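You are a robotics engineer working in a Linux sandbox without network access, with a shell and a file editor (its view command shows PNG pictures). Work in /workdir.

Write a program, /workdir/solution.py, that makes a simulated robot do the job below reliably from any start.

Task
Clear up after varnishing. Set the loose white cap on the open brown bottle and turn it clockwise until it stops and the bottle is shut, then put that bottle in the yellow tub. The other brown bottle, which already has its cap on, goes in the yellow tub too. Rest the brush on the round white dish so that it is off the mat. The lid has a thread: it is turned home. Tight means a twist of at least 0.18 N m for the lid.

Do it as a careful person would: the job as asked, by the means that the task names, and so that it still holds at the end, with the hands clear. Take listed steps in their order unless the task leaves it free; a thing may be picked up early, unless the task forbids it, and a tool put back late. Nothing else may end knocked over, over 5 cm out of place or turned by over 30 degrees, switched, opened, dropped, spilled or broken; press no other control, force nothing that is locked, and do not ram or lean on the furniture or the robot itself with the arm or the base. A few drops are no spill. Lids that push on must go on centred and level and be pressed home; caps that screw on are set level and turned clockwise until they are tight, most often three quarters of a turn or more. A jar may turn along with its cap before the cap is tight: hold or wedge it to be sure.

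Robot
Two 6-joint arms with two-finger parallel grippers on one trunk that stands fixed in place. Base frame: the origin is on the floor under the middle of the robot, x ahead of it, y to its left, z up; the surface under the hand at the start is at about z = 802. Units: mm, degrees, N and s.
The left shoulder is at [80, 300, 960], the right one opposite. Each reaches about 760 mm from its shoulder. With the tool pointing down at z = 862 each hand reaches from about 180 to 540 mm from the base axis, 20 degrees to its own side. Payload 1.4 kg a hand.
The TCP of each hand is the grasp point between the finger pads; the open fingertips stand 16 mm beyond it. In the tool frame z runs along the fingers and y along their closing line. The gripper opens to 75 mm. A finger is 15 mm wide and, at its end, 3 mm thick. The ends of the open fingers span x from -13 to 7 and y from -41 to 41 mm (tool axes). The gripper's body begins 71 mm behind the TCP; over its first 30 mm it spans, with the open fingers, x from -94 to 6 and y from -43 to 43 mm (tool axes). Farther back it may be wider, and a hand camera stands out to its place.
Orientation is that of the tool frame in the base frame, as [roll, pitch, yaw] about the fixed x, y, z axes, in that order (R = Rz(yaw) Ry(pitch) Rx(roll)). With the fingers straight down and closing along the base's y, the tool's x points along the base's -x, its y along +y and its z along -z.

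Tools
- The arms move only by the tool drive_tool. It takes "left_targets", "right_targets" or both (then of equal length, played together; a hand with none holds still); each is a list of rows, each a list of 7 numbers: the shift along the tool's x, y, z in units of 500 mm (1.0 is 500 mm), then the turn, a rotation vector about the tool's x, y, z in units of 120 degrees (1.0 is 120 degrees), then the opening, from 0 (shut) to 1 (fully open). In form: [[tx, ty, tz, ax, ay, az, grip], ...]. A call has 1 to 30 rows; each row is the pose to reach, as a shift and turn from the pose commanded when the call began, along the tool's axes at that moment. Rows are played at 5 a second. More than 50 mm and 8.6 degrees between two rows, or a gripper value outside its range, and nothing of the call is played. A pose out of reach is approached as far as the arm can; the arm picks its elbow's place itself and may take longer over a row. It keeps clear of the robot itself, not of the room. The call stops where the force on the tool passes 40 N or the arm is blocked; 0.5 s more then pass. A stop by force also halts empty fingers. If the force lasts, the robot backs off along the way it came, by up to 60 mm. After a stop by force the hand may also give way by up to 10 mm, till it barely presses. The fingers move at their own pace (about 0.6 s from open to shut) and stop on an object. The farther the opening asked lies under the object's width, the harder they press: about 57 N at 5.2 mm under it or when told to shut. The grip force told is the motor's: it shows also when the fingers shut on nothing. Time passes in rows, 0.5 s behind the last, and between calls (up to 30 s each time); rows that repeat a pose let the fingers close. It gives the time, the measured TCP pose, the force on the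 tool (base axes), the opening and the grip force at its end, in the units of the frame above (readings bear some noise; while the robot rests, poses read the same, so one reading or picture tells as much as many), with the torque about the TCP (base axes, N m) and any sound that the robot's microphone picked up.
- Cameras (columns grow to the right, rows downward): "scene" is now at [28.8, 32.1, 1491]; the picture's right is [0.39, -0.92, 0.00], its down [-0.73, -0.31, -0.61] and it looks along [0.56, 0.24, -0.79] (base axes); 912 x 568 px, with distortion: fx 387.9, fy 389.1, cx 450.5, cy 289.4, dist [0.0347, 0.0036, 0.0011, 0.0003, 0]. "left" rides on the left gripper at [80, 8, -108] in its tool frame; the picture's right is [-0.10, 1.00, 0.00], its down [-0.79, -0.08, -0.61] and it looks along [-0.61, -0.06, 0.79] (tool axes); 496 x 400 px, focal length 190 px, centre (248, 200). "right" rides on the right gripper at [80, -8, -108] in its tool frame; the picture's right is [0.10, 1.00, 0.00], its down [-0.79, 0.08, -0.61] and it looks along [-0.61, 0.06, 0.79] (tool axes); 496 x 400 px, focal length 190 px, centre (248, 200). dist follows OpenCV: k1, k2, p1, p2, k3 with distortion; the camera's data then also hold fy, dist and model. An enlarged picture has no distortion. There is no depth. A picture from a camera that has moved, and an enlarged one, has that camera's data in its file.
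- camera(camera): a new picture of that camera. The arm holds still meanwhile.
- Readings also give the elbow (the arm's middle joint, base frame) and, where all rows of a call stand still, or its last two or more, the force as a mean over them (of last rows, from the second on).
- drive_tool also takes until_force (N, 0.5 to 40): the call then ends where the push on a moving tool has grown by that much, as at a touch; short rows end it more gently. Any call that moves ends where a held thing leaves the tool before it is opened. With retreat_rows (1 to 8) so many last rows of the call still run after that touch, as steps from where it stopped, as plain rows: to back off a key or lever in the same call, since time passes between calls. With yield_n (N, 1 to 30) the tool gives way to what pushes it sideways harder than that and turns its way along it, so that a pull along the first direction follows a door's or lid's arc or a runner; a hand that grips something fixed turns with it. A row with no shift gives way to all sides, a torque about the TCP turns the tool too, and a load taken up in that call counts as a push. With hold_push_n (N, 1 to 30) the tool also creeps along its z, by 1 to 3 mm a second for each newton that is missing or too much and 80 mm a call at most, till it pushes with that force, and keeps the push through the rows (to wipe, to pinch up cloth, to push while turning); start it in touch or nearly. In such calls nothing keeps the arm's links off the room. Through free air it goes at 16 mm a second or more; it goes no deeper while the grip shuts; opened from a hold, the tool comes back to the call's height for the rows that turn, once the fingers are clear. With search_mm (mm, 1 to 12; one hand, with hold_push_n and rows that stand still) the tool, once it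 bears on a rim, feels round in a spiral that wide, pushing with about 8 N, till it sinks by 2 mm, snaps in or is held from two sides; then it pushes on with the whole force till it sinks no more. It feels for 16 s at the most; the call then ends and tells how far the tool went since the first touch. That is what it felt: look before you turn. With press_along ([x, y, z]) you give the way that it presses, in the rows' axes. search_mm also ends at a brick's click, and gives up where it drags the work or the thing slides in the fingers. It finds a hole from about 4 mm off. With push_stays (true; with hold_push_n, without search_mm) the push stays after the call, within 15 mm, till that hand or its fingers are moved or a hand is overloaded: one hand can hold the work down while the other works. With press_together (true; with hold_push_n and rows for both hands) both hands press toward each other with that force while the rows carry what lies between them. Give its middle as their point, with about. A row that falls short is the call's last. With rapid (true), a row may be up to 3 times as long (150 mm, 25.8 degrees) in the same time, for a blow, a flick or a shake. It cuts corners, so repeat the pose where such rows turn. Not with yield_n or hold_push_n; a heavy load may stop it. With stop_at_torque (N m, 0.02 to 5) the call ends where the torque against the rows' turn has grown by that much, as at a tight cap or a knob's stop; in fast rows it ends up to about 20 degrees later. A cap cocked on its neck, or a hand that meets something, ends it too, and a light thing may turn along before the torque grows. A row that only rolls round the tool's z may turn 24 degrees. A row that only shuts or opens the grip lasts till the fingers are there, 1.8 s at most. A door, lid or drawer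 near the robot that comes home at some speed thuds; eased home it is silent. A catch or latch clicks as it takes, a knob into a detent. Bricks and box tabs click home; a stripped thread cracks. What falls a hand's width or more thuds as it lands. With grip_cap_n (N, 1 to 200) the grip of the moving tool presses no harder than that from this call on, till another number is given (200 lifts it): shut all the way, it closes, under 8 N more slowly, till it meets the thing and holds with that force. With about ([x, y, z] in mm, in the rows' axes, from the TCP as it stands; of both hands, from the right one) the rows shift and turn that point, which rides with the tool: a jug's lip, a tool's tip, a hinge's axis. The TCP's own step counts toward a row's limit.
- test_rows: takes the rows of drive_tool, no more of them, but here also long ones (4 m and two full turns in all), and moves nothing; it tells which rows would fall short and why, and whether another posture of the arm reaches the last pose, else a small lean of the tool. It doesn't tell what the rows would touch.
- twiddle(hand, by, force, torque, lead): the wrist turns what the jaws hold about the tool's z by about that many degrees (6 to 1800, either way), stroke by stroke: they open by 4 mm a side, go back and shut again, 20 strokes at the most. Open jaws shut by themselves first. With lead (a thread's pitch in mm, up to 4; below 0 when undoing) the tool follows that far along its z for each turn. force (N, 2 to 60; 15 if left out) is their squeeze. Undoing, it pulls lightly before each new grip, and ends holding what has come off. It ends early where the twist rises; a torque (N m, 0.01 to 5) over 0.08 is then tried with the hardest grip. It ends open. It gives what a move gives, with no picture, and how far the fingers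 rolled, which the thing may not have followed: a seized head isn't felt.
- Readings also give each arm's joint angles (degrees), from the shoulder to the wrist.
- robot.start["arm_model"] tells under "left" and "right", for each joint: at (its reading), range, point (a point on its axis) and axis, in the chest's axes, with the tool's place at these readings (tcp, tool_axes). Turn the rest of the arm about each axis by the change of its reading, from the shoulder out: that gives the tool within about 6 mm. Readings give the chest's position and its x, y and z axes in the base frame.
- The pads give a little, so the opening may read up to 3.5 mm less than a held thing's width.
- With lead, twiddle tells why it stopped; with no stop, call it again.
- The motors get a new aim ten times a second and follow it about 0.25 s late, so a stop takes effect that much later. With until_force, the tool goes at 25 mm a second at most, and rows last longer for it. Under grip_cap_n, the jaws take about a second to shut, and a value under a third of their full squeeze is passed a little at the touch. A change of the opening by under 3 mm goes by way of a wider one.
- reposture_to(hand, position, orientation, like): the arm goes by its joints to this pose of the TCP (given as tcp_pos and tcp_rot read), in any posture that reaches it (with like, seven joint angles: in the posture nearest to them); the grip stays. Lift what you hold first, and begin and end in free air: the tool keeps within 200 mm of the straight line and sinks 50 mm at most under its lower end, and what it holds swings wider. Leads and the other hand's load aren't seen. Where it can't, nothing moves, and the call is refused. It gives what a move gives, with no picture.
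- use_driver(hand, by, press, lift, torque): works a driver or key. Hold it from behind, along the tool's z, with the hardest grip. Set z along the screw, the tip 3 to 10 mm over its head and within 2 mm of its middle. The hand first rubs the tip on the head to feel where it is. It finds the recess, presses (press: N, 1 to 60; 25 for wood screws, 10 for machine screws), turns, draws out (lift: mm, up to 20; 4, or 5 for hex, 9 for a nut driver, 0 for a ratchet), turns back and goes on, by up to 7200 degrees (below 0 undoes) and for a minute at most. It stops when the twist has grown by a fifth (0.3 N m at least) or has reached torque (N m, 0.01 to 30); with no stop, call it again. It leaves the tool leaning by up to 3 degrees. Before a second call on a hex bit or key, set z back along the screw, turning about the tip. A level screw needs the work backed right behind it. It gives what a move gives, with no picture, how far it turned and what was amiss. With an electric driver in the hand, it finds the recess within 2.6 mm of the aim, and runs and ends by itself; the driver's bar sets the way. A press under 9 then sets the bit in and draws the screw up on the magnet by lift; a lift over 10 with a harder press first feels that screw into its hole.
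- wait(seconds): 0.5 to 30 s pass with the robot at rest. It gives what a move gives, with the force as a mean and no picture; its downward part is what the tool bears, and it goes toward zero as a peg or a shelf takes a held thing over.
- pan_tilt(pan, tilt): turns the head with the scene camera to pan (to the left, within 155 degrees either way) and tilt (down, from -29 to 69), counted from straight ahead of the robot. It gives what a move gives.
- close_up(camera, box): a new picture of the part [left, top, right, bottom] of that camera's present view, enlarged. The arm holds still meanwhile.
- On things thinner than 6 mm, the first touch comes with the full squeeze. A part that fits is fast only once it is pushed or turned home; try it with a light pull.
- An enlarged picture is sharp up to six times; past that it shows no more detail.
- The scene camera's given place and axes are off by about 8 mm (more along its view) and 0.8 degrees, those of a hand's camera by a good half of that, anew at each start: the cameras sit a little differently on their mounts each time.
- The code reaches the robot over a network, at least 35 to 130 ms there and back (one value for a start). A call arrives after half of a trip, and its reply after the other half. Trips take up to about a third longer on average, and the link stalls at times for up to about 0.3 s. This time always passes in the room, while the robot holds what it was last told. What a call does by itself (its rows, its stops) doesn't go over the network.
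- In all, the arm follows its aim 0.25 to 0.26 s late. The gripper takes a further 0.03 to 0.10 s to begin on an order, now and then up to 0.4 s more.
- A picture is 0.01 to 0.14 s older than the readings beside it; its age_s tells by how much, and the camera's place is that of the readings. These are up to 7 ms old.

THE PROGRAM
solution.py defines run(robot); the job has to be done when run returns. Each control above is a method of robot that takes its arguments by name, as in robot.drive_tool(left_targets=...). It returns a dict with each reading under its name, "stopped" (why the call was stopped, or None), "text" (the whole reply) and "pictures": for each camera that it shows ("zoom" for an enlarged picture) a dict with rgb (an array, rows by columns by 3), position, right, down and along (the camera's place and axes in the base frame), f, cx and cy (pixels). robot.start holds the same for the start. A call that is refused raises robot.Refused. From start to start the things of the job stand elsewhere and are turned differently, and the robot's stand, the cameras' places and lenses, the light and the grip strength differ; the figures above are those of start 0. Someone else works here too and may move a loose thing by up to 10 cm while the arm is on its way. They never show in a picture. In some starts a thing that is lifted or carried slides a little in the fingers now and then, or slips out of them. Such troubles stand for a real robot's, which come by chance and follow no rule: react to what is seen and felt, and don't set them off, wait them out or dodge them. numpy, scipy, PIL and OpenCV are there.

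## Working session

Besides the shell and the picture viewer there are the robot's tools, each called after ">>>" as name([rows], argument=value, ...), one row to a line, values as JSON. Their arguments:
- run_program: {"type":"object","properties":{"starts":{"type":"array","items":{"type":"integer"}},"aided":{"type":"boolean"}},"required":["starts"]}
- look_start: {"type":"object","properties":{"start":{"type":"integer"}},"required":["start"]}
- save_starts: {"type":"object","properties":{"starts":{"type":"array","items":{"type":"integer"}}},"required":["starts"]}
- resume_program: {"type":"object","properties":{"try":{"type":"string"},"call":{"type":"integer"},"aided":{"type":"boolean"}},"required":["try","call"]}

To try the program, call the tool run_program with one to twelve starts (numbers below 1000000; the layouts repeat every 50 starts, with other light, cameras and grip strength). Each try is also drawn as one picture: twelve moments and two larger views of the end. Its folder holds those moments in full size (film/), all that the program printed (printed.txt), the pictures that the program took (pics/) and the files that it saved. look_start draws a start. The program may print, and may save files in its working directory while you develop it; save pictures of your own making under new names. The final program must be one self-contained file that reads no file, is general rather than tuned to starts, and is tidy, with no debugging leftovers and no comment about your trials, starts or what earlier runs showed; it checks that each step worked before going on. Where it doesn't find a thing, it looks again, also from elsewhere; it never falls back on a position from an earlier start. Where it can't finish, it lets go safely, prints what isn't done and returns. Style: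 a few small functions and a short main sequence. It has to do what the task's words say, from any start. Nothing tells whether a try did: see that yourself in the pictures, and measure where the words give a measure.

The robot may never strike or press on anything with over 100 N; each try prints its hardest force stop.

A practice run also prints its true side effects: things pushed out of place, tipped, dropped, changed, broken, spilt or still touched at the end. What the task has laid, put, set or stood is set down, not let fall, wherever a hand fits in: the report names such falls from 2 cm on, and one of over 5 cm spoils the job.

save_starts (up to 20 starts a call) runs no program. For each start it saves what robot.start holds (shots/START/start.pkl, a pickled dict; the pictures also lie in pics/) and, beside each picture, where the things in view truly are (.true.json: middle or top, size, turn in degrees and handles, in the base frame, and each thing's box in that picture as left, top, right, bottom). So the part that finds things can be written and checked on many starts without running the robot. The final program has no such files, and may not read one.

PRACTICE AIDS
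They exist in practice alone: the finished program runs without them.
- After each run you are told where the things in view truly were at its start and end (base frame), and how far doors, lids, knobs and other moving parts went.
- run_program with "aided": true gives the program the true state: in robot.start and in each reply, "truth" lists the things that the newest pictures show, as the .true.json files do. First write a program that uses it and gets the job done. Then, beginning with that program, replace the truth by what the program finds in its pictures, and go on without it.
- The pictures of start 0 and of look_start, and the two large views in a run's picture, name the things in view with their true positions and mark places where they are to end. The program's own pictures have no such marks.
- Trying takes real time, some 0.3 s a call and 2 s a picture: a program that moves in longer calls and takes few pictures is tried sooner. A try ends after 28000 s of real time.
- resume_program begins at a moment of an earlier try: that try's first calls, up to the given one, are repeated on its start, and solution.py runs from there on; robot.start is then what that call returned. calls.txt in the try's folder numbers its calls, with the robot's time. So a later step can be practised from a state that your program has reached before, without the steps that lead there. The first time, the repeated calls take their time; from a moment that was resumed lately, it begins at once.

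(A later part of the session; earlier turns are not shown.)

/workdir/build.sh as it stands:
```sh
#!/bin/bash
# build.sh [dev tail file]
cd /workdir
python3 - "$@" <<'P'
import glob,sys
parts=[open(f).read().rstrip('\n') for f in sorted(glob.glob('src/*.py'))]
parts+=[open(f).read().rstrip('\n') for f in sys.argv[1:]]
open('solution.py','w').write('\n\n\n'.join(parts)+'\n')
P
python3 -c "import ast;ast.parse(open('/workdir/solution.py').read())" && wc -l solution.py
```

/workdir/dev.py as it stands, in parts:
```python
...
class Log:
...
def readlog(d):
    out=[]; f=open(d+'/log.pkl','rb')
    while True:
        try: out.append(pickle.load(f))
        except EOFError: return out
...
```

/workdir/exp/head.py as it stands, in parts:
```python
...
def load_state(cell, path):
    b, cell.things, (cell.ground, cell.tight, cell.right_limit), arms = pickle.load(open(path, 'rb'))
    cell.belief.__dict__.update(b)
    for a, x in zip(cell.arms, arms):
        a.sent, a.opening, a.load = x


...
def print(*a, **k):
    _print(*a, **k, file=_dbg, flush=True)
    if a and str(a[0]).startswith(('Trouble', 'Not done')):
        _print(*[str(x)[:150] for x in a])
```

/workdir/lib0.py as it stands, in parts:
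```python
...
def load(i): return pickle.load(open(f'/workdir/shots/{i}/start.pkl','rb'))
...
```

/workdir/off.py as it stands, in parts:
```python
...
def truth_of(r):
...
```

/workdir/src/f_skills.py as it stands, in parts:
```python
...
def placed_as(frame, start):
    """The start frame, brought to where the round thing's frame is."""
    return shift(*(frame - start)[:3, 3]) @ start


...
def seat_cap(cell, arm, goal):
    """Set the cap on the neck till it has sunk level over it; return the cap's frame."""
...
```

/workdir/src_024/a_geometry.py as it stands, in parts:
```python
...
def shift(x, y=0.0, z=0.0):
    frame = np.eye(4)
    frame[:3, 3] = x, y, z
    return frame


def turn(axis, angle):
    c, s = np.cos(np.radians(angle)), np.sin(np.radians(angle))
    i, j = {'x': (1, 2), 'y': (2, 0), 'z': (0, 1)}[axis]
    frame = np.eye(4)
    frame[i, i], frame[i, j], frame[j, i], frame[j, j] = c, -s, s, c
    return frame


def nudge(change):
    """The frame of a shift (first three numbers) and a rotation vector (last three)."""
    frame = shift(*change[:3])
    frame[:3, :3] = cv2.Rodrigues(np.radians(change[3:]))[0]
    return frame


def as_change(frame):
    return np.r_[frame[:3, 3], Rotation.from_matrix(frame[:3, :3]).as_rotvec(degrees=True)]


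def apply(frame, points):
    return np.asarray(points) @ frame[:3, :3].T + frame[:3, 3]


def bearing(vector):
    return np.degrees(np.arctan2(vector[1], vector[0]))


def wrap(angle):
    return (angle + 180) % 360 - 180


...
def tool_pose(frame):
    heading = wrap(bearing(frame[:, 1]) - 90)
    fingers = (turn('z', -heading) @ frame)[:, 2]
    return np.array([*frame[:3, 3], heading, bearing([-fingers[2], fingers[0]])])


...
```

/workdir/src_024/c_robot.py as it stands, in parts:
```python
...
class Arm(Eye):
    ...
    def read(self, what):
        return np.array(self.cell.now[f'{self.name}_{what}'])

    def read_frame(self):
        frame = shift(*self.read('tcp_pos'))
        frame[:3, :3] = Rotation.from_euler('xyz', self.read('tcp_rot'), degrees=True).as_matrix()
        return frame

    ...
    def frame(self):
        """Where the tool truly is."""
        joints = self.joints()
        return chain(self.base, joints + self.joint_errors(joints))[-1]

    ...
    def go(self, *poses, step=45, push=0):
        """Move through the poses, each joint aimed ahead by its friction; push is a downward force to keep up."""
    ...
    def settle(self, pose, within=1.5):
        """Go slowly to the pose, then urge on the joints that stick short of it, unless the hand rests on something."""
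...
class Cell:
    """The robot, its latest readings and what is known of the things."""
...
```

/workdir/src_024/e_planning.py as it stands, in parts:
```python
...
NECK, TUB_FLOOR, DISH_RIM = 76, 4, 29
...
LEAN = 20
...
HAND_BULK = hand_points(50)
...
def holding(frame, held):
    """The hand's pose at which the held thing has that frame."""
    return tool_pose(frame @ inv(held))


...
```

```bash
cd /workdir && python3 - <<'E'
exec(open('off.py').read())
L=dev.readlog('runs/030_start34')
for i in list(range(130,172)):
    n,name,kw,r,tag=L[i]; tag=L[i+1][4]
    if name!='drive_tool': continue
    T=truth_of(r)
    print(n,len(kw.get('right_targets',[])),tool_pose(tag['arms']['right'][0]),'L',tool_pose(tag['arms']['left'][0])[:3],r.get('right_wrist_force'),r.get('left_wrist_force'),r.get('right_finger_gap'),'cap' in T and (T['cap']['centre'],T['cap']['tilt']),r['right_joint angles'])
E
```

```text
130 4 [ 377.45 -218.68  970.74  -72.58    1.11] L [ 372.5 -206.6  912.3] [2.5, -1.1, 1.1] [0.4, 2.2, 1.9] 24.0 ([380.0, -209.0, 963.0], 1) [7.8, 13.7, 0.0, 90.8, 74.5, 89.7, 80.2]
131 4 [ 374.88 -221.32  970.73  -74.88    1.25] L [ 369.8  -207.88  912.09] [3.7, -1.1, 1.1] [-1.0, 3.1, 0.6] 24.0 ([377.0, -210.0, 963.0], 1) [7.5, 12.8, 0.0, 92.0, 74.4, 89.9, 82.1]
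132 7 [ 374.48 -221.52  970.45  -73.98    1.33] L [ 369.69 -207.98  912.09] [-0.8, -0.5, 0.5] [0.5, 3.1, 0.6] 24.0 ([377.0, -210.0, 963.0], 1) [7.5, 12.8, 0.0, 92.0, 74.4, 90.0, 81.4]
133 2 [ 374.89 -221.23  970.44  -74.58    1.35] L [ 372.31 -206.5   912.1 ] [-0.5, -0.2, 0.8] [-0.8, 2.0, 1.4] 44.4 ([380.0, -209.0, 963.0], 1) [7.5, 12.8, 0.0, 92.0, 74.4, 90.0, 82.0]
134 5 [ 374.04 -221.79  986.11  -74.68    1.25] L [ 372.3 -206.5  912.1] [-0.3, 0.1, -2.6] [-0.5, 1.6, 1.0] 44.4 ([380.0, -209.0, 963.0], 1) [7.4, 12.4, 0.0, 89.0, 77.5, 89.8, 81.8]
135 17 [ 373.31 -217.41  987.37  -29.96   25.54] L [ 372.2  -206.6   911.89] [0.8, -0.9, -0.3] [-0.6, 2.1, 1.1] 44.4 ([380.0, -209.0, 963.0], 0) [19.5, 1.9, 0.0, 100.8, 58.4, 107.5, 46.4]
136 17 [ 372.48 -215.93  987.77   14.65   50.15] L [ 372.1  -206.7   911.69] [1.5, 0.7, 0.6] [-1.1, 1.7, 1.0] 44.4 ([379.0, -209.0, 963.0], 0) [15.8, -22.6, 0.0, 132.5, 18.4, 89.2, 0.6]
139 7 [ 379.94 -215.95  973.23   14.69   50.83] L [ 372.25 -204.82  906.49] [1.0, -0.1, 2.4] [-1.3, 1.7, 1.3] 44.0 ([380.0, -208.0, 957.0], 1) [15.4, -20.7, 0.0, 135.1, 13.2, 89.0, 0.3]
140 1 [ 379.25 -216.04  973.6    14.69   51.03] L [ 371.84 -205.12  906.39] [2.3, 0.7, 2.1] [-0.9, 1.7, 2.1] 44.0 ([380.0, -208.0, 957.0], 1) [15.4, -21.2, 0.0, 135.5, 13.0, 89.0, 0.3]
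141 1 [ 379.25 -216.13  972.19   14.74   51.13] L [ 371.55 -204.92  905.5 ] [2.7, -0.4, 3.4] [-0.5, 1.5, 0.6] 44.1 ([379.0, -208.0, 956.0], 1) [15.4, -21.1, 0.0, 135.8, 12.5, 88.8, 0.3]
142 1 [ 378.88 -215.15  971.99   14.74   51.13] L [ 371.54 -204.92  905.4 ] [-1.2, -1.0, 0.4] [-0.5, 1.1, 1.5] 44.0 ([379.0, -208.0, 956.0], 1) [15.5, -21.1, 0.0, 135.8, 12.5, 88.9, 0.4]
143 1 [ 378.97 -215.25  971.91   14.74   51.03] L [ 371.54 -204.92  905.3 ] [-1.0, -0.7, 0.3] [-0.9, 2.1, 1.5] 44.0 ([379.0, -208.0, 956.0], 1) [15.5, -21.1, 0.0, 135.8, 12.5, 88.9, 0.4]
144 1 [ 379.24 -216.33  972.1    14.64   51.03] L [ 371.44 -204.92  905.3 ] [0.2, 0.5, 0.1] [-1.3, 1.5, 1.8] 44.0 ([379.0, -208.0, 955.0], 1) [15.3, -21.1, 0.0, 135.8, 12.6, 88.8, 0.3]
145 1 [ 378.57 -215.35  972.01   14.74   51.03] L [ 371.45 -204.92  905.2 ] [2.4, -1.2, 1.0] [0.0, 0.9, 1.6] 44.0 ([379.0, -208.0, 955.0], 1) [15.5, -21.1, 0.0, 135.8, 12.6, 88.9, 0.4]
146 1 [ 378.74 -216.31  971.8    14.68   50.94] L [ 371.34 -205.02  905.2 ] [-0.3, -0.2, 1.9] [-0.7, 1.4, 1.6] 44.0 ([379.0, -208.0, 955.0], 1) [15.2, -21.1, 0.0, 135.8, 12.7, 88.5, 0.3]
147 1 [ 378.37 -215.33  971.7    14.88   50.93] L [ 371.34 -205.02  905.1 ] [1.0, -0.3, 1.7] [-0.5, 1.8, 1.6] 44.0 ([379.0, -208.0, 955.0], 1) [15.4, -21.1, 0.0, 135.8, 12.7, 88.6, 0.3]
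148 1 [ 378.37 -215.24  971.71   14.8    50.94] L [ 371.34 -205.02  905.1 ] [-0.8, -2.0, 0.8] [-0.1, 1.5, 0.5] 44.0 ([379.0, -208.0, 955.0], 1) [15.4, -21.1, 0.0, 135.8, 12.7, 88.6, 0.4]
149 1 [ 378.64 -215.64  970.55   14.58   50.64] L [ 371.15 -204.82  904.09] [-5.6, -0.9, -1.1] [-0.8, 1.7, 0.0] 44.0 ([379.0, -208.0, 954.0], 1) [15.4, -20.9, 0.0, 135.7, 12.8, 88.7, 0.5]
150 1 [ 378.53 -216.31  970.83   14.63   50.64] L [ 371.05 -204.82  903.79] [3.7, 2.3, -1.1] [-0.8, 0.4, 1.5] 44.0 ([379.0, -208.0, 954.0], 1) [15.2, -21.0, 0.0, 135.7, 13.0, 88.6, 0.5]
151 1 [ 378.25 -215.34  970.86   14.68   50.54] L [ 371.05 -204.82  903.79] [1.6, -0.3, 1.3] [-0.5, 0.8, 1.8] 44.0 ([379.0, -208.0, 954.0], 1) [15.4, -21.0, 0.0, 135.7, 13.0, 88.7, 0.5]
152 2 [ 378.2  -213.73  971.51   15.19   50.74] L [ 370.26 -204.82  903.09] [1.9, 0.8, -0.5] [-0.5, 0.9, 1.9] 0.0 ([378.0, -209.0, 953.0], 2) [15.4, -21.0, 0.0, 135.7, 12.9, 88.2, 0.4]
153 2 [ 376.93 -215.91  970.18   14.85   50.24] L [ 370.26 -204.72  903.09] [0.0, -0.2, -0.4] [-0.8, 1.5, 1.5] 44.1 ([378.0, -209.0, 953.0], 2) [15.3, -21.0, 0.0, 135.7, 13.4, 88.5, 0.4]
154 5 [ 376.46 -215.73  988.45   14.82   50.24] L [ 370.26 -204.82  903.29] [-0.2, -0.6, -2.4] [-0.1, 1.7, 0.8] 44.0 ([378.0, -209.0, 953.0], 2) [15.5, -21.8, 0.0, 131.9, 18.0, 88.8, 0.4]
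155 3 [ 373.33 -212.69  978.81   15.1    49.95] L [ 370.26 -204.82  903.29] [1.1, 0.0, 2.1] [-0.7, 0.8, 1.8] 44.0 ([378.0, -209.0, 953.0], 2) [16.3, -21.8, 0.0, 134.0, 16.2, 89.1, 0.7]
158 6 [ 380.   -213.36  970.64   14.76   52.53] L [ 370.27 -204.33  900.79] [0.4, 0.2, 3.9] [-1.4, 0.2, 1.7] 44.3 ([378.0, -209.0, 951.0], 2) [15.8, -21.6, 0.0, 137.4, 10.1, 89.0, 0.7]
159 1 [ 379.71 -212.76  969.53   14.92   52.54] L [ 370.08 -203.94  899.79] [0.5, 0.1, 3.1] [-0.5, 1.3, 1.4] 44.3 ([378.0, -209.0, 950.0], 2) [15.8, -21.6, 0.0, 137.6, 9.8, 88.7, 0.7]
160 1 [ 379.51 -212.57  967.77   14.82   52.34] L [ 369.9  -203.54  898.49] [1.4, -0.2, 4.4] [0.2, 0.7, 0.8] 44.3 ([378.0, -209.0, 948.0], 3) [15.9, -21.4, 0.0, 137.8, 9.6, 88.9, 0.8]
161 1 [ 379.59 -213.55  967.95   14.7    52.44] L [ 369.9  -203.54  898.39] [2.2, 0.3, 1.5] [-0.5, 1.9, 1.3] 44.3 ([378.0, -209.0, 948.0], 3) [15.7, -21.5, 0.0, 137.9, 9.5, 88.8, 0.8]
162 1 [ 379.4  -213.06  967.65   14.82   52.44] L [ 369.8  -203.54  898.29] [1.8, 1.0, 3.4] [-1.0, 1.7, 0.9] 44.3 ([378.0, -209.0, 948.0], 3) [15.7, -21.5, 0.0, 137.9, 9.4, 88.8, 0.7]
163 1 [ 379.19 -212.96  967.38   14.77   52.14] L [ 369.6  -203.64  898.19] [-2.3, -1.1, -0.3] [-0.8, 0.7, 0.3] 43.9 ([377.0, -209.0, 948.0], 3) [15.7, -21.4, 0.0, 137.8, 9.8, 88.7, 0.8]
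164 1 [ 378.99 -212.86  967.38   14.87   52.14] L [ 369.6  -203.64  898.09] [0.6, 0.3, -1.0] [-0.6, 1.3, 0.9] 43.9 ([377.0, -209.0, 948.0], 3) [15.8, -21.4, 0.0, 137.8, 9.8, 88.7, 0.8]
165 1 [ 378.98 -213.45  967.28   14.77   52.14] L [ 369.5  -203.64  898.09] [1.3, 0.9, 0.4] [-0.8, 0.8, 1.1] 43.9 ([377.0, -209.0, 948.0], 3) [15.6, -21.4, 0.0, 137.8, 9.9, 88.7, 0.8]
166 1 [ 378.69 -212.67  967.2    14.91   52.04] L [ 369.5  -203.64  897.99] [0.5, 0.0, 0.8] [-1.0, 2.1, 0.3] 44.4 ([377.0, -209.0, 947.0], 3) [15.9, -21.4, 0.0, 137.8, 9.9, 88.8, 0.8]
167 1 [ 378.77 -213.46  967.2    14.69   52.04] L [ 369.4  -203.44  897.79] [1.5, 0.1, 1.9] [-0.7, 1.4, 1.0] 44.4 ([377.0, -209.0, 947.0], 3) [15.7, -21.5, 0.0, 137.8, 9.9, 88.8, 0.8]
168 1 [ 378.68 -213.26  967.1    14.79   52.04] L [ 369.4  -203.44  897.79] [2.5, 1.6, 2.6] [-0.2, 0.7, 1.1] 44.4 ([377.0, -209.0, 947.0], 3) [15.8, -21.5, 0.0, 137.8, 9.9, 88.8, 0.8]
169 1 [ 378.38 -213.26  967.2    14.81   52.04] L [ 369.4  -203.44  897.69] [1.7, 1.2, 3.2] [-0.3, 1.5, 1.3] 44.4 ([377.0, -209.0, 947.0], 3) [15.8, -21.5, 0.0, 137.8, 9.9, 88.8, 0.7]
170 1 [ 377.98 -212.98  966.82   14.61   51.95] L [ 369.31 -203.34  897.59] [1.7, -1.0, 3.1] [-1.0, 1.4, 0.4] 43.9 ([377.0, -209.0, 947.0], 3) [16.0, -21.4, 0.0, 137.8, 10.0, 89.1, 1.0]
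171 2 [ 378.18 -212.88  966.42   14.61   51.95] L [ 369.21 -203.35  897.29] [1.8, -1.5, 2.3] [-0.1, 1.9, 1.0] 43.9 ([377.0, -209.0, 947.0], 3) [16.0, -21.4, 0.0, 137.8, 10.0, 89.1, 1.0]
```

```bash
cd /workdir && cat > exp/e_lev.py <<'E'
def run(robot):
    robot = dev.Log(robot)
    L = dev.readlog('/workdir/runs/030_start30')
    r = robot.drive_tool(**L[74][2])
    print([(t['name'], t['centre'], t['tilt']) for t in r['truth'] if t['name'] in ('lid', 'varnish bottle')], r['text'][-300:])
E
./build.sh exp/head.py exp/e_lev.py
cat > t57.py <<'E'
exec(open('off.py').read())
# hand-back geometry
for d in sys.argv[1:]:
    L=dev.readlog(d); rows=[]
    for i,(n,name,kw,r,tag) in enumerate(L[:-1]):
        tag=L[i+1][4]
        if not tag or name!='drive_tool': continue
        (R,lr),(Lf,ll)=tag['arms']['right'],tag['arms']['left']
        if ll and lr is None and tool_pose(Lf)[4]>78 and tool_pose(R)[4]>8 and 'right_targets' in kw:
            rows.append((n,tool_pose(R),tool_pose(Lf),R,Lf))
    if len(rows)>2:
        a=rows[0]; b=rows[min(len(rows)-2,14)]
        gap=norm(apply(b[3],HAND_BULK)[:,None]-apply(b[4],HAND_BULK)[None],axis=-1)
        far=(HAND_BULK[:,2]<-30)
        print(f"{d[5:]:12s} n {len(rows):2d} right {b[1].round(0)} left head {b[2][3]:.0f} angle {b[1][3]-b[2][3]:.0f} L drift {(b[2]-a[2])[:3].round(1)} gap {gap[np.ix_(far,far)].min():.0f}")
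E
python3 t57.py runs/020_start* runs/021_start* runs/024_start* runs/030_start*
```

```text
1563 solution.py
020_start1   n  7 right [ 369. -219.  963.   15.   50.] left head -76 angle 91 L drift [-3.  -1.7 -3.4] gap 10
020_start2   n  9 right [ 364. -221.  955.   15.   72.] left head -76 angle 90 L drift [-3.7 -0.7 -9.5] gap 10
020_start24  n  6 right [ 378. -216.  970.   15.   44.] left head -75 angle 90 L drift [ 0.  -1.3 -0.9] gap 14
020_start39  n 17 right [ 364. -216.  957.   15.   72.] left head -75 angle 90 L drift [-1.9  0.9 -9.8] gap 12
020_start4   n  4 right [ 370. -221.  989.   15.   50.] left head -76 angle 91 L drift [-0.9 -0.9 -2.5] gap 24
020_start5   n  7 right [ 372. -216.  968.   15.   44.] left head -75 angle 90 L drift [-1.  -0.4 -3. ] gap 14
020_start6   n  7 right [ 373. -215.  960.   15.   57.] left head -75 angle 90 L drift [-2.2 -0.1 -7.5] gap 4
020_start7   n  5 right [ 365. -217.  987.   15.   58.] left head -76 angle 91 L drift [-3.8  0.3 -2.2] gap 21
020_start8   n  6 right [ 377. -215.  968.   15.   57.] left head -75 angle 90 L drift [ 0.8 -0.5 -1.1] gap 8
020_start9   n  7 right [ 371. -218.  963.   15.   58.] left head -76 angle 91 L drift [-1.3 -0.8 -3.9] gap 7
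021_start10  n  6 right [ 372. -219.  970.   15.   50.] left head -75 angle 90 L drift [-0.9 -1.7 -0.2] gap 14
021_start11  n  6 right [ 369. -221.  961.   15.   64.] left head -76 angle 91 L drift [-2.7 -1.9 -3.2] gap 9
021_start12  n  6 right [ 375. -217.  966.   15.   57.] left head -75 angle 90 L drift [ 0.5 -0.4 -2.1] gap 8
021_start13  n  4 right [ 373. -215.  982.   15.   20.] left head -75 angle 90 L drift [-1.1  1.4 -9.3] gap 30
021_start14  n 26 right [ 388. -146.  961.   25.   64.] left head -94 angle 119 L drift [ 5.9  1.5 -4.5] gap 10
021_start17  n  6 right [ 370. -219.  964.   15.   65.] left head -76 angle 90 L drift [-1.3  0.5 -4.3] gap 8
021_start20  n  6 right [ 340. -227.  957.   15.   57.] left head -91 angle 106 L drift [-4.6 -0.5 -6.8] gap 20
021_start24  n  6 right [ 376. -216.  960.   15.   44.] left head -76 angle 90 L drift [-1.9  0.3 -6.6] gap 13
021_start26  n  5 right [ 362. -218.  977.   15.   50.] left head -76 angle 90 L drift [ -6.7  -0.9 -11.6] gap 20
021_start3   n  5 right [ 361. -218.  976.   15.   72.] left head -76 angle 90 L drift [ -5.1  -0.6 -10. ] gap 15
021_start39  n  6 right [ 358. -222.  956.   15.   71.] left head -76 angle 91 L drift [-5.4 -1.2 -7.4] gap 14
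024_start14  n  9 right [ 352. -167.  958.   25.   65.] left head -95 angle 120 L drift [-2.1 -0.3 -8. ] gap 31
024_start15  n  7 right [ 370. -218.  963.   15.   72.] left head -75 angle 90 L drift [-1.5 -0.6 -3. ] gap 10
024_start16  n  6 right [ 373. -216.  969.   15.   57.] left head -75 angle 90 L drift [ 0.  -0.7 -0.6] gap 7
024_start18  n  5 right [ 375. -214.  978.   15.   50.] left head -75 angle 90 L drift [-1.   0.2 -6.2] gap 18
024_start19  n  6 right [ 369. -220.  958.   15.   71.] left head -76 angle 91 L drift [-3.3 -0.5 -5.8] gap 9
024_start21  n  5 right [ 368. -216.  987.   15.   50.] left head -76 angle 90 L drift [-1.1 -0.6 -2.9] gap 21
024_start22  n  6 right [ 371. -218.  965.   15.   49.] left head -75 angle 90 L drift [-1.9  0.3 -0.8] gap 11
024_start23  n 13 right [ 373. -218.  966.   15.   50.] left head -75 angle 90 L drift [-1.  -1.5 -2.5] gap 12
024_start25  n  6 right [ 372. -218.  961.   15.   65.] left head -75 angle 90 L drift [-1.5 -1.7 -3.2] gap 5
024_start27  n  9 right [ 372. -218.  961.   15.   50.] left head -76 angle 91 L drift [-2.9 -1.6 -3.6] gap 7
024_start28  n  7 right [ 374. -214.  967.   15.   50.] left head -75 angle 91 L drift [-1.5  0.6 -2.5] gap 11
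024_start39  n 17 right [ 367. -218.  955.   15.   72.] left head -75 angle 90 L drift [-2.8 -0.1 -9.9] gap 9
030_start29  n  7 right [ 373. -214.  957.   15.   65.] left head -76 angle 91 L drift [-1.8  0.3 -6.3] gap 5
030_start31  n  6 right [ 370. -220.  954.   15.   58.] left head -76 angle 90 L drift [ -3.9  -0.2 -10.3] gap 5
030_start33  n  6 right [ 368. -221.  963.   15.   64.] left head -75 angle 90 L drift [-2.  -0.6 -4.4] gap 10
030_start34  n 130 right [ 379. -216.  971.   15.   51.] left head -60 angle 75 L drift [-0.9  1.2 -9.4] gap 7
030_start35  n  4 right [ 372. -215.  981.   15.   37.] left head -76 angle 91 L drift [-2.5 -0.4 -4.7] gap 26
030_start36  n  7 right [ 379. -216.  959.   15.   44.] left head -75 angle 90 L drift [ -1.    1.8 -10.8] gap 15
030_start37  n  5 right [ 373. -216.  990.   15.   44.] left head -75 angle 90 L drift [-0.2 -0.6 -1.7] gap 26
030_start38  n  5 right [ 376. -215.  990.   15.   30.] left head -61 angle 76 L drift [-0.5 -0.6 -0.6] gap 25
030_start55  n  8 right [ 377. -215.  969.   15.   44.] left head -75 angle 90 L drift [ 0.5 -0.7 -0.8] gap 15
030_start73  n  5 right [ 374. -216.  993.   15.   50.] left head -76 angle 90 L drift [0.6 0.3 2.6] gap 25
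030_start77  n  6 right [ 377. -216.  967.   15.   50.] left head -75 angle 90 L drift [-1.  -0.7 -2.6] gap 10
```

>>> resume_program(try="030_start30", call=73, aided=true)

```text
start 30: the program ran to its end; ended at 134 s after 1 calls; force stops 0; side effects: varnish/cap is still touched; picture: runs/031_start30/film.png
truly, at the start (base frame, mm): varnish bottle middle [408.0, -218.0, 839.0], turned 68.0 degrees; yellow parts tub middle [564.0, -94.0, 829.0], turned -147.0 degrees; varnish bottle middle [410.0, -77.0, 835.0], turned -90.0 degrees; glue brush middle [437.0, 165.0, 808.0], turned 47.0 degrees; glue dish middle [610.0, 224.0, 816.0], turned 8.0 degrees; lid middle [530.0, -317.0, 807.0], turned -90.0 degrees; lid middle [410.0, -77.0, 867.0], turned -90.0 degrees; long spacer block middle [570.0, -486.0, 825.0], turned -90.0 degrees; taped riser block middle [602.0, 612.0, 881.0], turned -90.0 degrees
truly, at the end (base frame, mm): varnish bottle middle [410.0, -215.0, 840.0], turned 95.0 degrees; yellow parts tub middle [564.0, -94.0, 829.0], turned -147.0 degrees; varnish bottle middle [410.0, -77.0, 835.0], turned -90.0 degrees; glue brush middle [437.0, 165.0, 808.0], turned 47.0 degrees; glue dish middle [610.0, 224.0, 816.0], turned 8.0 degrees; lid middle [410.0, -215.0, 879.0], turned -30.0 degrees; lid middle [410.0, -77.0, 867.0], turned -90.0 degrees; long spacer block middle [570.0, -486.0, 825.0], turned -90.0 degrees
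```

```bash
cd /workdir && ls runs/031_start30/film; cat > t58.py <<'E'
exec(open('off.py').read())
for d in sys.argv[1:]:
    L=dev.readlog(d); out=[]; last=None
    for i,(n,name,kw,r,tag) in enumerate(L[:-1]):
        tag=L[i+1][4]
        if not tag or name!='drive_tool': continue
        fr,ld=tag['arms']['right']; T=truth_of(r)
        if ld and ld[0]=='cap' and 'open' in T and 'cap' in T and 'right_targets' in kw:
            R=turn('z',-tool_pose(fr)[3]); c=np.array(T['cap']['centre']); b=np.array(T['open']['centre'])
            if last and last[1]>8 and T['cap']['tilt']<last[1]-5:
                out.append(f"{n}: from {last[2].round(1)} bt {last[4]} spin {wrap(T['open']['yaw']-last[0]):4.0f} moved {apply(R,b-last[3]).round(0)} ct {T['cap']['tilt']} bt {T['open']['tilt']}")
            last=T['open']['yaw'],T['cap']['tilt'],apply(R,c-b)+(0,0,b[2]-839),b,T['open']['tilt']
    for o in out: print(f'{d[5:]:12s}',o)
E
python3 t58.py runs/020_start* runs/021_start* runs/024_start* runs/02[5-9]_start* runs/030_start*
cat > exp/e_lev.py <<'E'
def run(robot):
    robot = dev.Log(robot)
    L = dev.readlog('/workdir/runs/030_start30')
    rows = np.array(L[74][2]['right_targets'])
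    frames = [np.eye(4)] + [nudge(row[:6] * np.repeat([500, 120], 3)) for row in rows]
    for a, b in zip(frames[4:], frames[5:]):
        a = np.eye(4) if a is frames[4] else a
        r = robot.drive_tool(right_targets=[[*(as_change(inv(a) @ b) / np.repeat([500, 120], 3)).tolist(), 0]])
        T = [t for t in r['truth'] if t['name'] in ('lid', 'varnish bottle') and t['centre'][1] < -150]
        print([(t['centre'], t['tilt'], t['yaw']) for t in T], r['right_tcp_pos'], r['right_wrist_force'], r['text'].split('\n')[-1][:80])
E
./build.sh exp/head.py exp/e_lev.py
```

```text
00_0s.png
01_11s.png
02_16s.png
03_33s.png
04_53s.png
05_62s.png
06_78s.png
07_88s.png
08_102s.png
09_116s.png
10_124s.png
11_134s.png
020_start1   87: from [-0.5  1.9 43. ] bt 3 spin    1 moved [2. 1. 0.] ct 1 bt 1
020_start2   72: from [-1.  -0.3 42. ] bt 1 spin    0 moved [ 3. -1.  0.] ct 1 bt 0
020_start24  86: from [-4.1  0.1 42. ] bt 0 spin   -5 moved [2. 0. 1.] ct 1 bt 1
020_start39  75: from [-0.4  1.4 43. ] bt 2 spin    0 moved [ 4. -1.  0.] ct 0 bt 0
020_start4   73: from [-3. -1. 45.] bt 5 spin    0 moved [ 0. -2. -1.] ct 2 bt 2
020_start5   78: from [-3.1 -0.6 43. ] bt 7 spin   -1 moved [ 1. -0.  0.] ct 1 bt 8
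020_start5   87: from [-2.7  0.7 43. ] bt 5 spin   -1 moved [ 2.  1. -1.] ct 0 bt 0
020_start6   87: from [-2.7  0.7 44. ] bt 0 spin    1 moved [-0.  1.  1.] ct 1 bt 1
020_start7   102: from [-1.9 -0.5 44. ] bt 1 spin    0 moved [ 2. -0.  0.] ct 0 bt 0
020_start8   71: from [-0.7 -1.2 42. ] bt 2 spin    1 moved [4. 0. 0.] ct 1 bt 1
020_start9   72: from [-0.9 -0.5 42. ] bt 1 spin    1 moved [ 4. -1.  0.] ct 1 bt 1
021_start10  84: from [-0.9 -0.5 42. ] bt 1 spin    0 moved [ 4. -1.  0.] ct 1 bt 1
021_start11  78: from [-2.8  0.  43. ] bt 6 spin    0 moved [ 1.  1. -1.] ct 0 bt 0
021_start12  74: from [-4.5 -0.3 43. ] bt 7 spin    1 moved [ 1. -0.  0.] ct 2 bt 9
021_start12  83: from [-1.4  0.4 42. ] bt 2 spin    0 moved [ 1. -0.  0.] ct 0 bt 0
021_start13  74: from [-0.3  1.  42. ] bt 2 spin    1 moved [ 5. -2.  0.] ct 1 bt 1
021_start14  113: from [-1.9  0.6 42. ] bt 0 spin    1 moved [ 5. -0.  0.] ct 2 bt 2
021_start15  118: from [-0.4  0.9 43. ] bt 4 spin    0 moved [ 1. -0.  1.] ct 18 bt 5
021_start17  72: from [-1.4 -0.3 42. ] bt 1 spin    0 moved [ 3. -1.  0.] ct 2 bt 2
021_start20  89: from [-3.  1. 42.] bt 1 spin    0 moved [ 4. -0.  0.] ct 1 bt 1
021_start24  83: from [-5.1  0.3 42. ] bt 0 spin   -5 moved [ 1. -0.  0.] ct 0 bt 0
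021_start26  86: from [-1.2 -0.7 44. ] bt 0 spin  -32 moved [ 3. -2.  0.] ct 2 bt 2
021_start3   71: from [-2.7  0.8 45. ] bt 6 spin    0 moved [ 1.  0. -1.] ct 1 bt 1
021_start39  84: from [-0.5 -0.9 44. ] bt 2 spin    0 moved [ 2. -0.  0.] ct 0 bt 0
024_start14  88: from [ 0.  0. 41.] bt 2 spin    0 moved [ 2. -1.  0.] ct 2 bt 4
024_start15  76: from [-2.6 -1.5 44. ] bt 5 spin    0 moved [-1.  0. -1.] ct 12 bt 3
024_start15  77: from [ 1.  -1.7 43. ] bt 3 spin  -13 moved [ 3. -2.  0.] ct 1 bt 1
024_start16  74: from [ 0.3 -1.  42. ] bt 3 spin   -1 moved [ 4. -1.  0.] ct 0 bt 0
024_start18  76: from [-1.  1. 41.] bt 1 spin    0 moved [ 3. -0.  0.] ct 1 bt 1
024_start19  71: from [-1.5  1.7 41. ] bt 1 spin    0 moved [ 4. -2.  0.] ct 1 bt 1
024_start21  80: from [-2.8  0.  42. ] bt 0 spin    3 moved [1. 1. 1.] ct 1 bt 1
024_start22  72: from [-1.  -0.3 41. ] bt 1 spin    1 moved [ 4. -1.  0.] ct 1 bt 1
024_start23  71: from [-4.1 -0.  43. ] bt 7 spin   -1 moved [ 4. -1.  1.] ct 3 bt 13
024_start23  80: from [-1.9 -0.5 43. ] bt 6 spin    1 moved [ 4. -2.  0.] ct 2 bt 11
024_start23  89: from [ 1.   0.2 42. ] bt 5 spin    0 moved [ 1. -1.  0.] ct 1 bt 6
024_start25  75: from [-1.2  0.7 42. ] bt 1 spin    0 moved [ 5. -1.  0.] ct 1 bt 1
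024_start27  74: from [-3.2  0.2 43. ] bt 7 spin    0 moved [ 3. -1.  0.] ct 2 bt 11
024_start27  83: from [-3.2  0.2 43. ] bt 6 spin    0 moved [ 2. -1.  0.] ct 2 bt 11
024_start27  91: from [-1.  -0.3 43. ] bt 6 spin   -1 moved [ 2.  1. -1.] ct 1 bt 0
024_start28  79: from [-2.1  0.7 42. ] bt 0 spin    9 moved [1. 1. 0.] ct 1 bt 1
024_start39  76: from [-0.9  0.5 42. ] bt 1 spin    0 moved [ 4. -1.  0.] ct 1 bt 1
025_start23  10: from [-1.  -0.2 42. ] bt 2 spin    0 moved [ 4. -1.  0.] ct 0 bt 0
026_start27  14: from [-1.  -0.3 42. ] bt 0 spin    0 moved [ 3. -1.  0.] ct 1 bt 1
027_start24  13: from [-5.3 -0.6 43. ] bt 0 spin   -1 moved [0. 1. 1.] ct 0 bt 0
028_start26  12: from [-4.1  0.1 44. ] bt 0 spin   -2 moved [ 1. -2.  1.] ct 1 bt 1
029_start12  8: from [-0.9 -0.5 43. ] bt 1 spin  -25 moved [ 8. -2.  1.] ct 1 bt 7
030_start29  71: from [-1.  -0.2 44. ] bt 3 spin    0 moved [ 2. -1. -1.] ct 0 bt 0
030_start30  74: from [-1.4  1.4 44. ] bt 0 spin -126 moved [ -51. -163.  -19.] ct 1 bt 90
030_start31  75: from [ 0.7  0.7 44. ] bt 3 spin   -1 moved [3. 0. 0.] ct 1 bt 1
030_start33  73: from [-2.  1. 44.] bt 0 spin    0 moved [ 1. -0.  1.] ct 1 bt 1
030_start34  71: from [-4.  0. 43.] bt 6 spin    0 moved [ 1.  0. -1.] ct 1 bt 1
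030_start35  81: from [-0.7 -1.2 45. ] bt 3 spin    1 moved [ 3. -0.  0.] ct 1 bt 1
030_start36  81: from [ 0.9  0.5 46. ] bt 4 spin    4 moved [10.  0.  1.] ct 2 bt 8
030_start37  76: from [-2.2 -0.1 44. ] bt 0 spin   -3 moved [2. 0. 1.] ct 0 bt 0
030_start38  83: from [-2.8  1.4 44. ] bt 0 spin   -2 moved [2. 1. 0.] ct 1 bt 1
030_start55  75: from [-0.5  0.9 44. ] bt 2 spin    1 moved [4. 1. 0.] ct 0 bt 0
030_start73  78: from [-1.  -0.2 44. ] bt 0 spin  -14 moved [12. -2.  1.] ct 1 bt 7
030_start77  73: from [-1.2  0.7 43. ] bt 0 spin    1 moved [5. 0. 0.] ct 1 bt 0
1568 solution.py
```

>>> resume_program(try="030_start30", call=73, aided=true)

```text
start 30: the program ran to its end; ended at 146 s after 22 calls; force stops 0; side effects: varnish/cap is still touched; picture: runs/032_start30/film.png
truly, at the start (base frame, mm): varnish bottle middle [408.0, -218.0, 839.0], turned 68.0 degrees; yellow parts tub middle [564.0, -94.0, 829.0], turned -147.0 degrees; varnish bottle middle [410.0, -77.0, 835.0], turned -90.0 degrees; glue brush middle [437.0, 165.0, 808.0], turned 47.0 degrees; glue dish middle [610.0, 224.0, 816.0], turned 8.0 degrees; lid middle [530.0, -317.0, 807.0], turned -90.0 degrees; lid middle [410.0, -77.0, 867.0], turned -90.0 degrees; long spacer block middle [570.0, -486.0, 825.0], turned -90.0 degrees; taped riser block middle [602.0, 612.0, 881.0], turned -90.0 degrees
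truly, at the end (base frame, mm): varnish bottle middle [410.0, -216.0, 840.0], turned 70.0 degrees; yellow parts tub middle [564.0, -94.0, 829.0], turned -147.0 degrees; varnish bottle middle [410.0, -77.0, 835.0], turned -90.0 degrees; glue brush middle [437.0, 165.0, 808.0], turned 47.0 degrees; glue dish middle [610.0, 224.0, 816.0], turned 8.0 degrees; lid middle [410.0, -215.0, 879.0], turned -30.0 degrees; lid middle [410.0, -77.0, 867.0], turned -90.0 degrees; long spacer block middle [570.0, -486.0, 825.0], turned -90.0 degrees
```

```bash
cd /workdir && cat runs/032_start30/dbg.txt
```

```text
[([408.0, -218.0, 840.0], 1, 68.0), ([407.0, -218.0, 882.0], 19, -31.0)] [406.6, -217.7, 891.1] [-3.4, -0.8, -0.4] head pan, tilt: [0.0, 55.9]
[([408.0, -217.0, 840.0], 1, 68.0), ([406.0, -217.0, 881.0], 18, -31.0)] [406.5, -217.3, 890.1] [-5.1, -1.0, -0.9] head pan, tilt: [0.0, 55.9]
[([408.0, -218.0, 840.0], 1, 68.0), ([406.0, -218.0, 881.0], 18, -31.0)] [406.7, -217.7, 889.8] [-6.4, -0.2, -0.7] head pan, tilt: [0.0, 55.9]
[([408.0, -217.0, 840.0], 1, 68.0), ([407.0, -217.0, 880.0], 17, -31.0)] [407.2, -216.9, 889.3] [-3.1, -1.4, -1.2] head pan, tilt: [0.0, 55.9]
[([408.0, -217.0, 840.0], 1, 68.0), ([407.0, -217.0, 880.0], 16, -30.0)] [407.7, -216.6, 889.8] [-2.1, -0.8, -1.3] head pan, tilt: [0.0, 55.9]
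[([408.0, -217.0, 840.0], 1, 68.0), ([407.0, -216.0, 881.0], 14, -30.0)] [407.6, -215.7, 889.9] [-2.7, 0.3, -1.2] head pan, tilt: [0.0, 55.9]
[([408.0, -217.0, 840.0], 1, 68.0), ([408.0, -217.0, 880.0], 13, -31.0)] [408.7, -216.2, 889.7] [-3.7, -0.9, -0.3] head pan, tilt: [0.0, 55.9]
[([409.0, -217.0, 840.0], 1, 68.0), ([409.0, -217.0, 882.0], 11, -30.0)] [409.5, -216.2, 891.0] [-3.3, -2.0, -0.3] head pan, tilt: [0.0, 55.9]
[([414.0, -213.0, 842.0], 9, 70.0), ([409.0, -217.0, 880.0], 9, -31.0)] [409.9, -215.4, 890.2] [-3.1, -1.6, -1.2] head pan, tilt: [0.0, 55.9]
[([412.0, -213.0, 841.0], 8, 70.0), ([408.0, -217.0, 880.0], 8, -31.0)] [409.6, -215.7, 889.3] [-3.2, 0.3, -0.1] head pan, tilt: [0.0, 55.9]
[([412.0, -214.0, 841.0], 7, 70.0), ([409.0, -217.0, 880.0], 7, -31.0)] [410.5, -215.9, 889.6] [-1.4, -0.7, -0.3] head pan, tilt: [0.0, 55.9]
[([412.0, -215.0, 841.0], 5, 70.0), ([409.0, -217.0, 879.0], 5, -30.0)] [410.7, -214.9, 889.4] [-3.2, -1.3, -1.2] head pan, tilt: [0.0, 55.9]
[([411.0, -215.0, 840.0], 4, 70.0), ([409.0, -216.0, 879.0], 4, -30.0)] [410.4, -214.4, 889.3] [-4.1, -1.9, -1.6] head pan, tilt: [0.0, 55.9]
[([411.0, -215.0, 840.0], 3, 70.0), ([409.0, -216.0, 879.0], 3, -30.0)] [411.0, -214.0, 888.9] [0.8, -0.9, 1.1] head pan, tilt: [0.0, 55.9]
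[([411.0, -215.0, 840.0], 2, 70.0), ([410.0, -215.0, 879.0], 2, -30.0)] [411.4, -213.6, 888.6] [-5.6, -2.1, -0.2] head pan, tilt: [0.0, 55.9]
[([410.0, -216.0, 840.0], 1, 70.0), ([409.0, -216.0, 879.0], 1, -30.0)] [411.5, -213.8, 888.6] [-3.0, -1.3, -1.1] head pan, tilt: [0.0, 55.9]
[([410.0, -216.0, 840.0], 1, 70.0), ([409.0, -216.0, 879.0], 1, -30.0)] [411.4, -214.0, 888.5] [-6.3, -1.3, -1.2] head pan, tilt: [0.0, 55.9]
[([410.0, -216.0, 840.0], 1, 70.0), ([410.0, -215.0, 879.0], 1, -30.0)] [412.0, -213.5, 888.4] [-3.3, -0.6, 0.1] head pan, tilt: [0.0, 55.9]
[([410.0, -216.0, 840.0], 1, 70.0), ([410.0, -215.0, 879.0], 1, -30.0)] [412.0, -213.5, 888.4] [-3.5, -2.4, -1.2] head pan, tilt: [0.0, 55.9]
[([410.0, -216.0, 840.0], 1, 70.0), ([410.0, -215.0, 879.0], 1, -30.0)] [412.0, -213.5, 888.4] [-3.1, 0.0, -0.8] head pan, tilt: [0.0, 55.9]
[([410.0, -216.0, 840.0], 1, 70.0), ([410.0, -215.0, 879.0], 1, -30.0)] [412.1, -213.4, 888.5] [-2.8, -1.1, -1.4] head pan, tilt: [0.0, 55.9]
[([410.0, -216.0, 840.0], 1, 70.0), ([410.0, -215.0, 879.0], 1, -30.0)] [412.1, -213.4, 888.5] [-3.7, -1.0, -2.6] head pan, tilt: [0.0, 55.9]
```

```bash
cd /workdir && cat > exp/e_lev.py <<'E'
import glob


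def tell(cell, arm, rim, tag):
    T = {t['name']: t for t in cell.now['truth'] if t['name'] in ('lid', 'varnish bottle') and norm(np.array(t['centre'][:2]) - rim[:2, 3]) < 35}
    c, b = T['lid'], T['varnish bottle']
    print(tag, 'believed foot', (inv(rim) @ arm.frame() @ arm.load[1])[:3, 3], 'cap', c['centre'], c['foot_top_z'], c['tilt'], 'bottle', b['centre'], b['foot_top_z'], b['tilt'], b['yaw'], 'Fz', arm.read('wrist_force')[2])


def hook_cap(arm, rim):
    def pose(lean, along, depth):
        return holding(rim @ shift(along - 11, 0, -depth) @ turn('y', -lean) @ shift(11), arm.load[1])

    cell = arm.cell
    arm.go(pose(LEAN, -5, -8), step=20)
    arm.settle(pose(LEAN, -5, 1), 1.2)
    tell(cell, arm, rim, 'low')
    arm.go(pose(LEAN, 3.5, 0), step=4)
    tell(cell, arm, rim, 'slid')
    for lean, depth in [(15, 0), (11, 0), (8, 0), (5, 0), (2.5, 0), (0, 0), (0, 1), (0, 2), (0, 3), (0, 4), (0, 5)]:
        arm.go(pose(lean, 3, depth), step=10)
        tell(cell, arm, rim, f'{lean} {depth}')
    return True


def run(robot):
    robot = dev.Log(robot)
    cell = Cell(robot)
    robot.cell = cell
    now = cell.arms[0].read_frame()
    path = min(glob.glob('/workdir/runs/0[23][014]_start*/over.pkl'), key=lambda p: norm(pickle.load(open(p, 'rb'))[3][0][0] - now))
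    print(path)
    load_state(cell, path)
    arm = next(arm for arm in cell.arms if arm.load)
    goal = placed_as(cell.things['open bottle'] @ shift(0, 0, NECK), turn('z', 15 * round(bearing((arm.frame() @ arm.load[1])[:, 0]) / 15)))
    seat_cap(cell, arm, goal)
E
./build.sh exp/head.py exp/e_lev.py
```

```text
1594 solution.py
```

>>> resume_program(try="030_start30", call=65, aided=true)

```text
start 30: the program ran to its end; ended at 146 s after 18 calls; force stops 0; side effects: varnish/cap is still touched; picture: runs/033_start30/film.png
truly, at the start (base frame, mm): varnish bottle middle [408.0, -218.0, 839.0], turned 68.0 degrees; yellow parts tub middle [564.0, -94.0, 829.0], turned -147.0 degrees; varnish bottle middle [410.0, -77.0, 835.0], turned -90.0 degrees; glue brush middle [437.0, 165.0, 808.0], turned 47.0 degrees; glue dish middle [610.0, 224.0, 816.0], turned 8.0 degrees; lid middle [530.0, -317.0, 807.0], turned -90.0 degrees; lid middle [410.0, -77.0, 867.0], turned -90.0 degrees; long spacer block middle [570.0, -486.0, 825.0], turned -90.0 degrees; taped riser block middle [602.0, 612.0, 881.0], turned -90.0 degrees
truly, at the end (base frame, mm): varnish bottle middle [409.0, -216.0, 840.0], turned 68.0 degrees; yellow parts tub middle [564.0, -94.0, 829.0], turned -147.0 degrees; varnish bottle middle [410.0, -77.0, 835.0], turned -90.0 degrees; glue brush middle [437.0, 165.0, 808.0], turned 47.0 degrees; glue dish middle [610.0, 224.0, 816.0], turned 8.0 degrees; lid middle [409.0, -215.0, 879.0], turned -30.0 degrees; lid middle [410.0, -77.0, 867.0], turned -90.0 degrees; long spacer block middle [570.0, -486.0, 825.0], turned -90.0 degrees
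```

>>> resume_program(try="021_start26", call=78, aided=true)

```text
start 26: the program ran to its end; ended at 154 s after 18 calls; force stops 0; side effects: varnish/cap is still touched; picture: runs/034_start26/film.png
truly, at the start (base frame, mm): varnish bottle middle [519.0, -297.0, 839.0], turned 36.0 degrees; yellow parts tub middle [683.0, -225.0, 829.0], turned -30.0 degrees; varnish bottle middle [460.0, -158.0, 835.0], turned -90.0 degrees; glue brush middle [492.0, -10.0, 808.0], turned 94.0 degrees; glue dish middle [570.0, 72.0, 816.0], turned -90.0 degrees; long spacer block middle [620.0, -486.0, 825.0], turned -90.0 degrees; lid middle [580.0, -398.0, 807.0], turned -90.0 degrees; taped riser block middle [652.0, 612.0, 881.0], turned -90.0 degrees
truly, at the end (base frame, mm): varnish bottle middle [520.0, -297.0, 840.0], turned 35.0 degrees; yellow parts tub middle [683.0, -225.0, 829.0], turned -30.0 degrees; varnish bottle middle [460.0, -158.0, 835.0], turned -90.0 degrees; glue brush middle [492.0, -10.0, 808.0], turned 94.0 degrees; glue dish middle [570.0, 72.0, 816.0], turned -90.0 degrees; lid middle [524.0, -298.0, 884.0], turned -75.0 degrees; lid middle [460.0, -158.0, 867.0], turned -90.0 degrees; long spacer block middle [620.0, -486.0, 825.0], turned -90.0 degrees; short spacer block middle [932.0, -477.0, 825.0], turned -90.0 degrees
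```

>>> resume_program(try="021_start12", call=66, aided=true)

```text
start 12: the program ran to its end; ended at 144 s after 18 calls; force stops 0; side effects: varnish/cap is still touched; picture: runs/035_start12/film.png
truly, at the start (base frame, mm): varnish bottle middle [520.0, -136.0, 839.0], turned -159.0 degrees; yellow parts tub middle [630.0, 62.0, 829.0], turned 17.0 degrees; varnish bottle middle [460.0, -3.0, 835.0], turned -90.0 degrees; glue brush middle [382.0, 96.0, 808.0], turned -83.0 degrees; glue dish middle [654.0, 214.0, 816.0], turned 131.0 degrees; lid middle [580.0, -243.0, 807.0], turned -90.0 degrees; long spacer block middle [620.0, -486.0, 825.0], turned -90.0 degrees; lid middle [460.0, -3.0, 867.0], turned -90.0 degrees; taped riser block middle [652.0, 612.0, 881.0], turned -90.0 degrees
truly, at the end (base frame, mm): varnish bottle middle [522.0, -134.0, 839.0], turned -159.0 degrees; yellow parts tub middle [630.0, 62.0, 829.0], turned 17.0 degrees; varnish bottle middle [460.0, -3.0, 835.0], turned -90.0 degrees; glue brush middle [382.0, 96.0, 808.0], turned -83.0 degrees; glue dish middle [654.0, 214.0, 816.0], turned 131.0 degrees; lid middle [522.0, -134.0, 878.0], turned -31.0 degrees; lid middle [460.0, -3.0, 867.0], turned -90.0 degrees
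```

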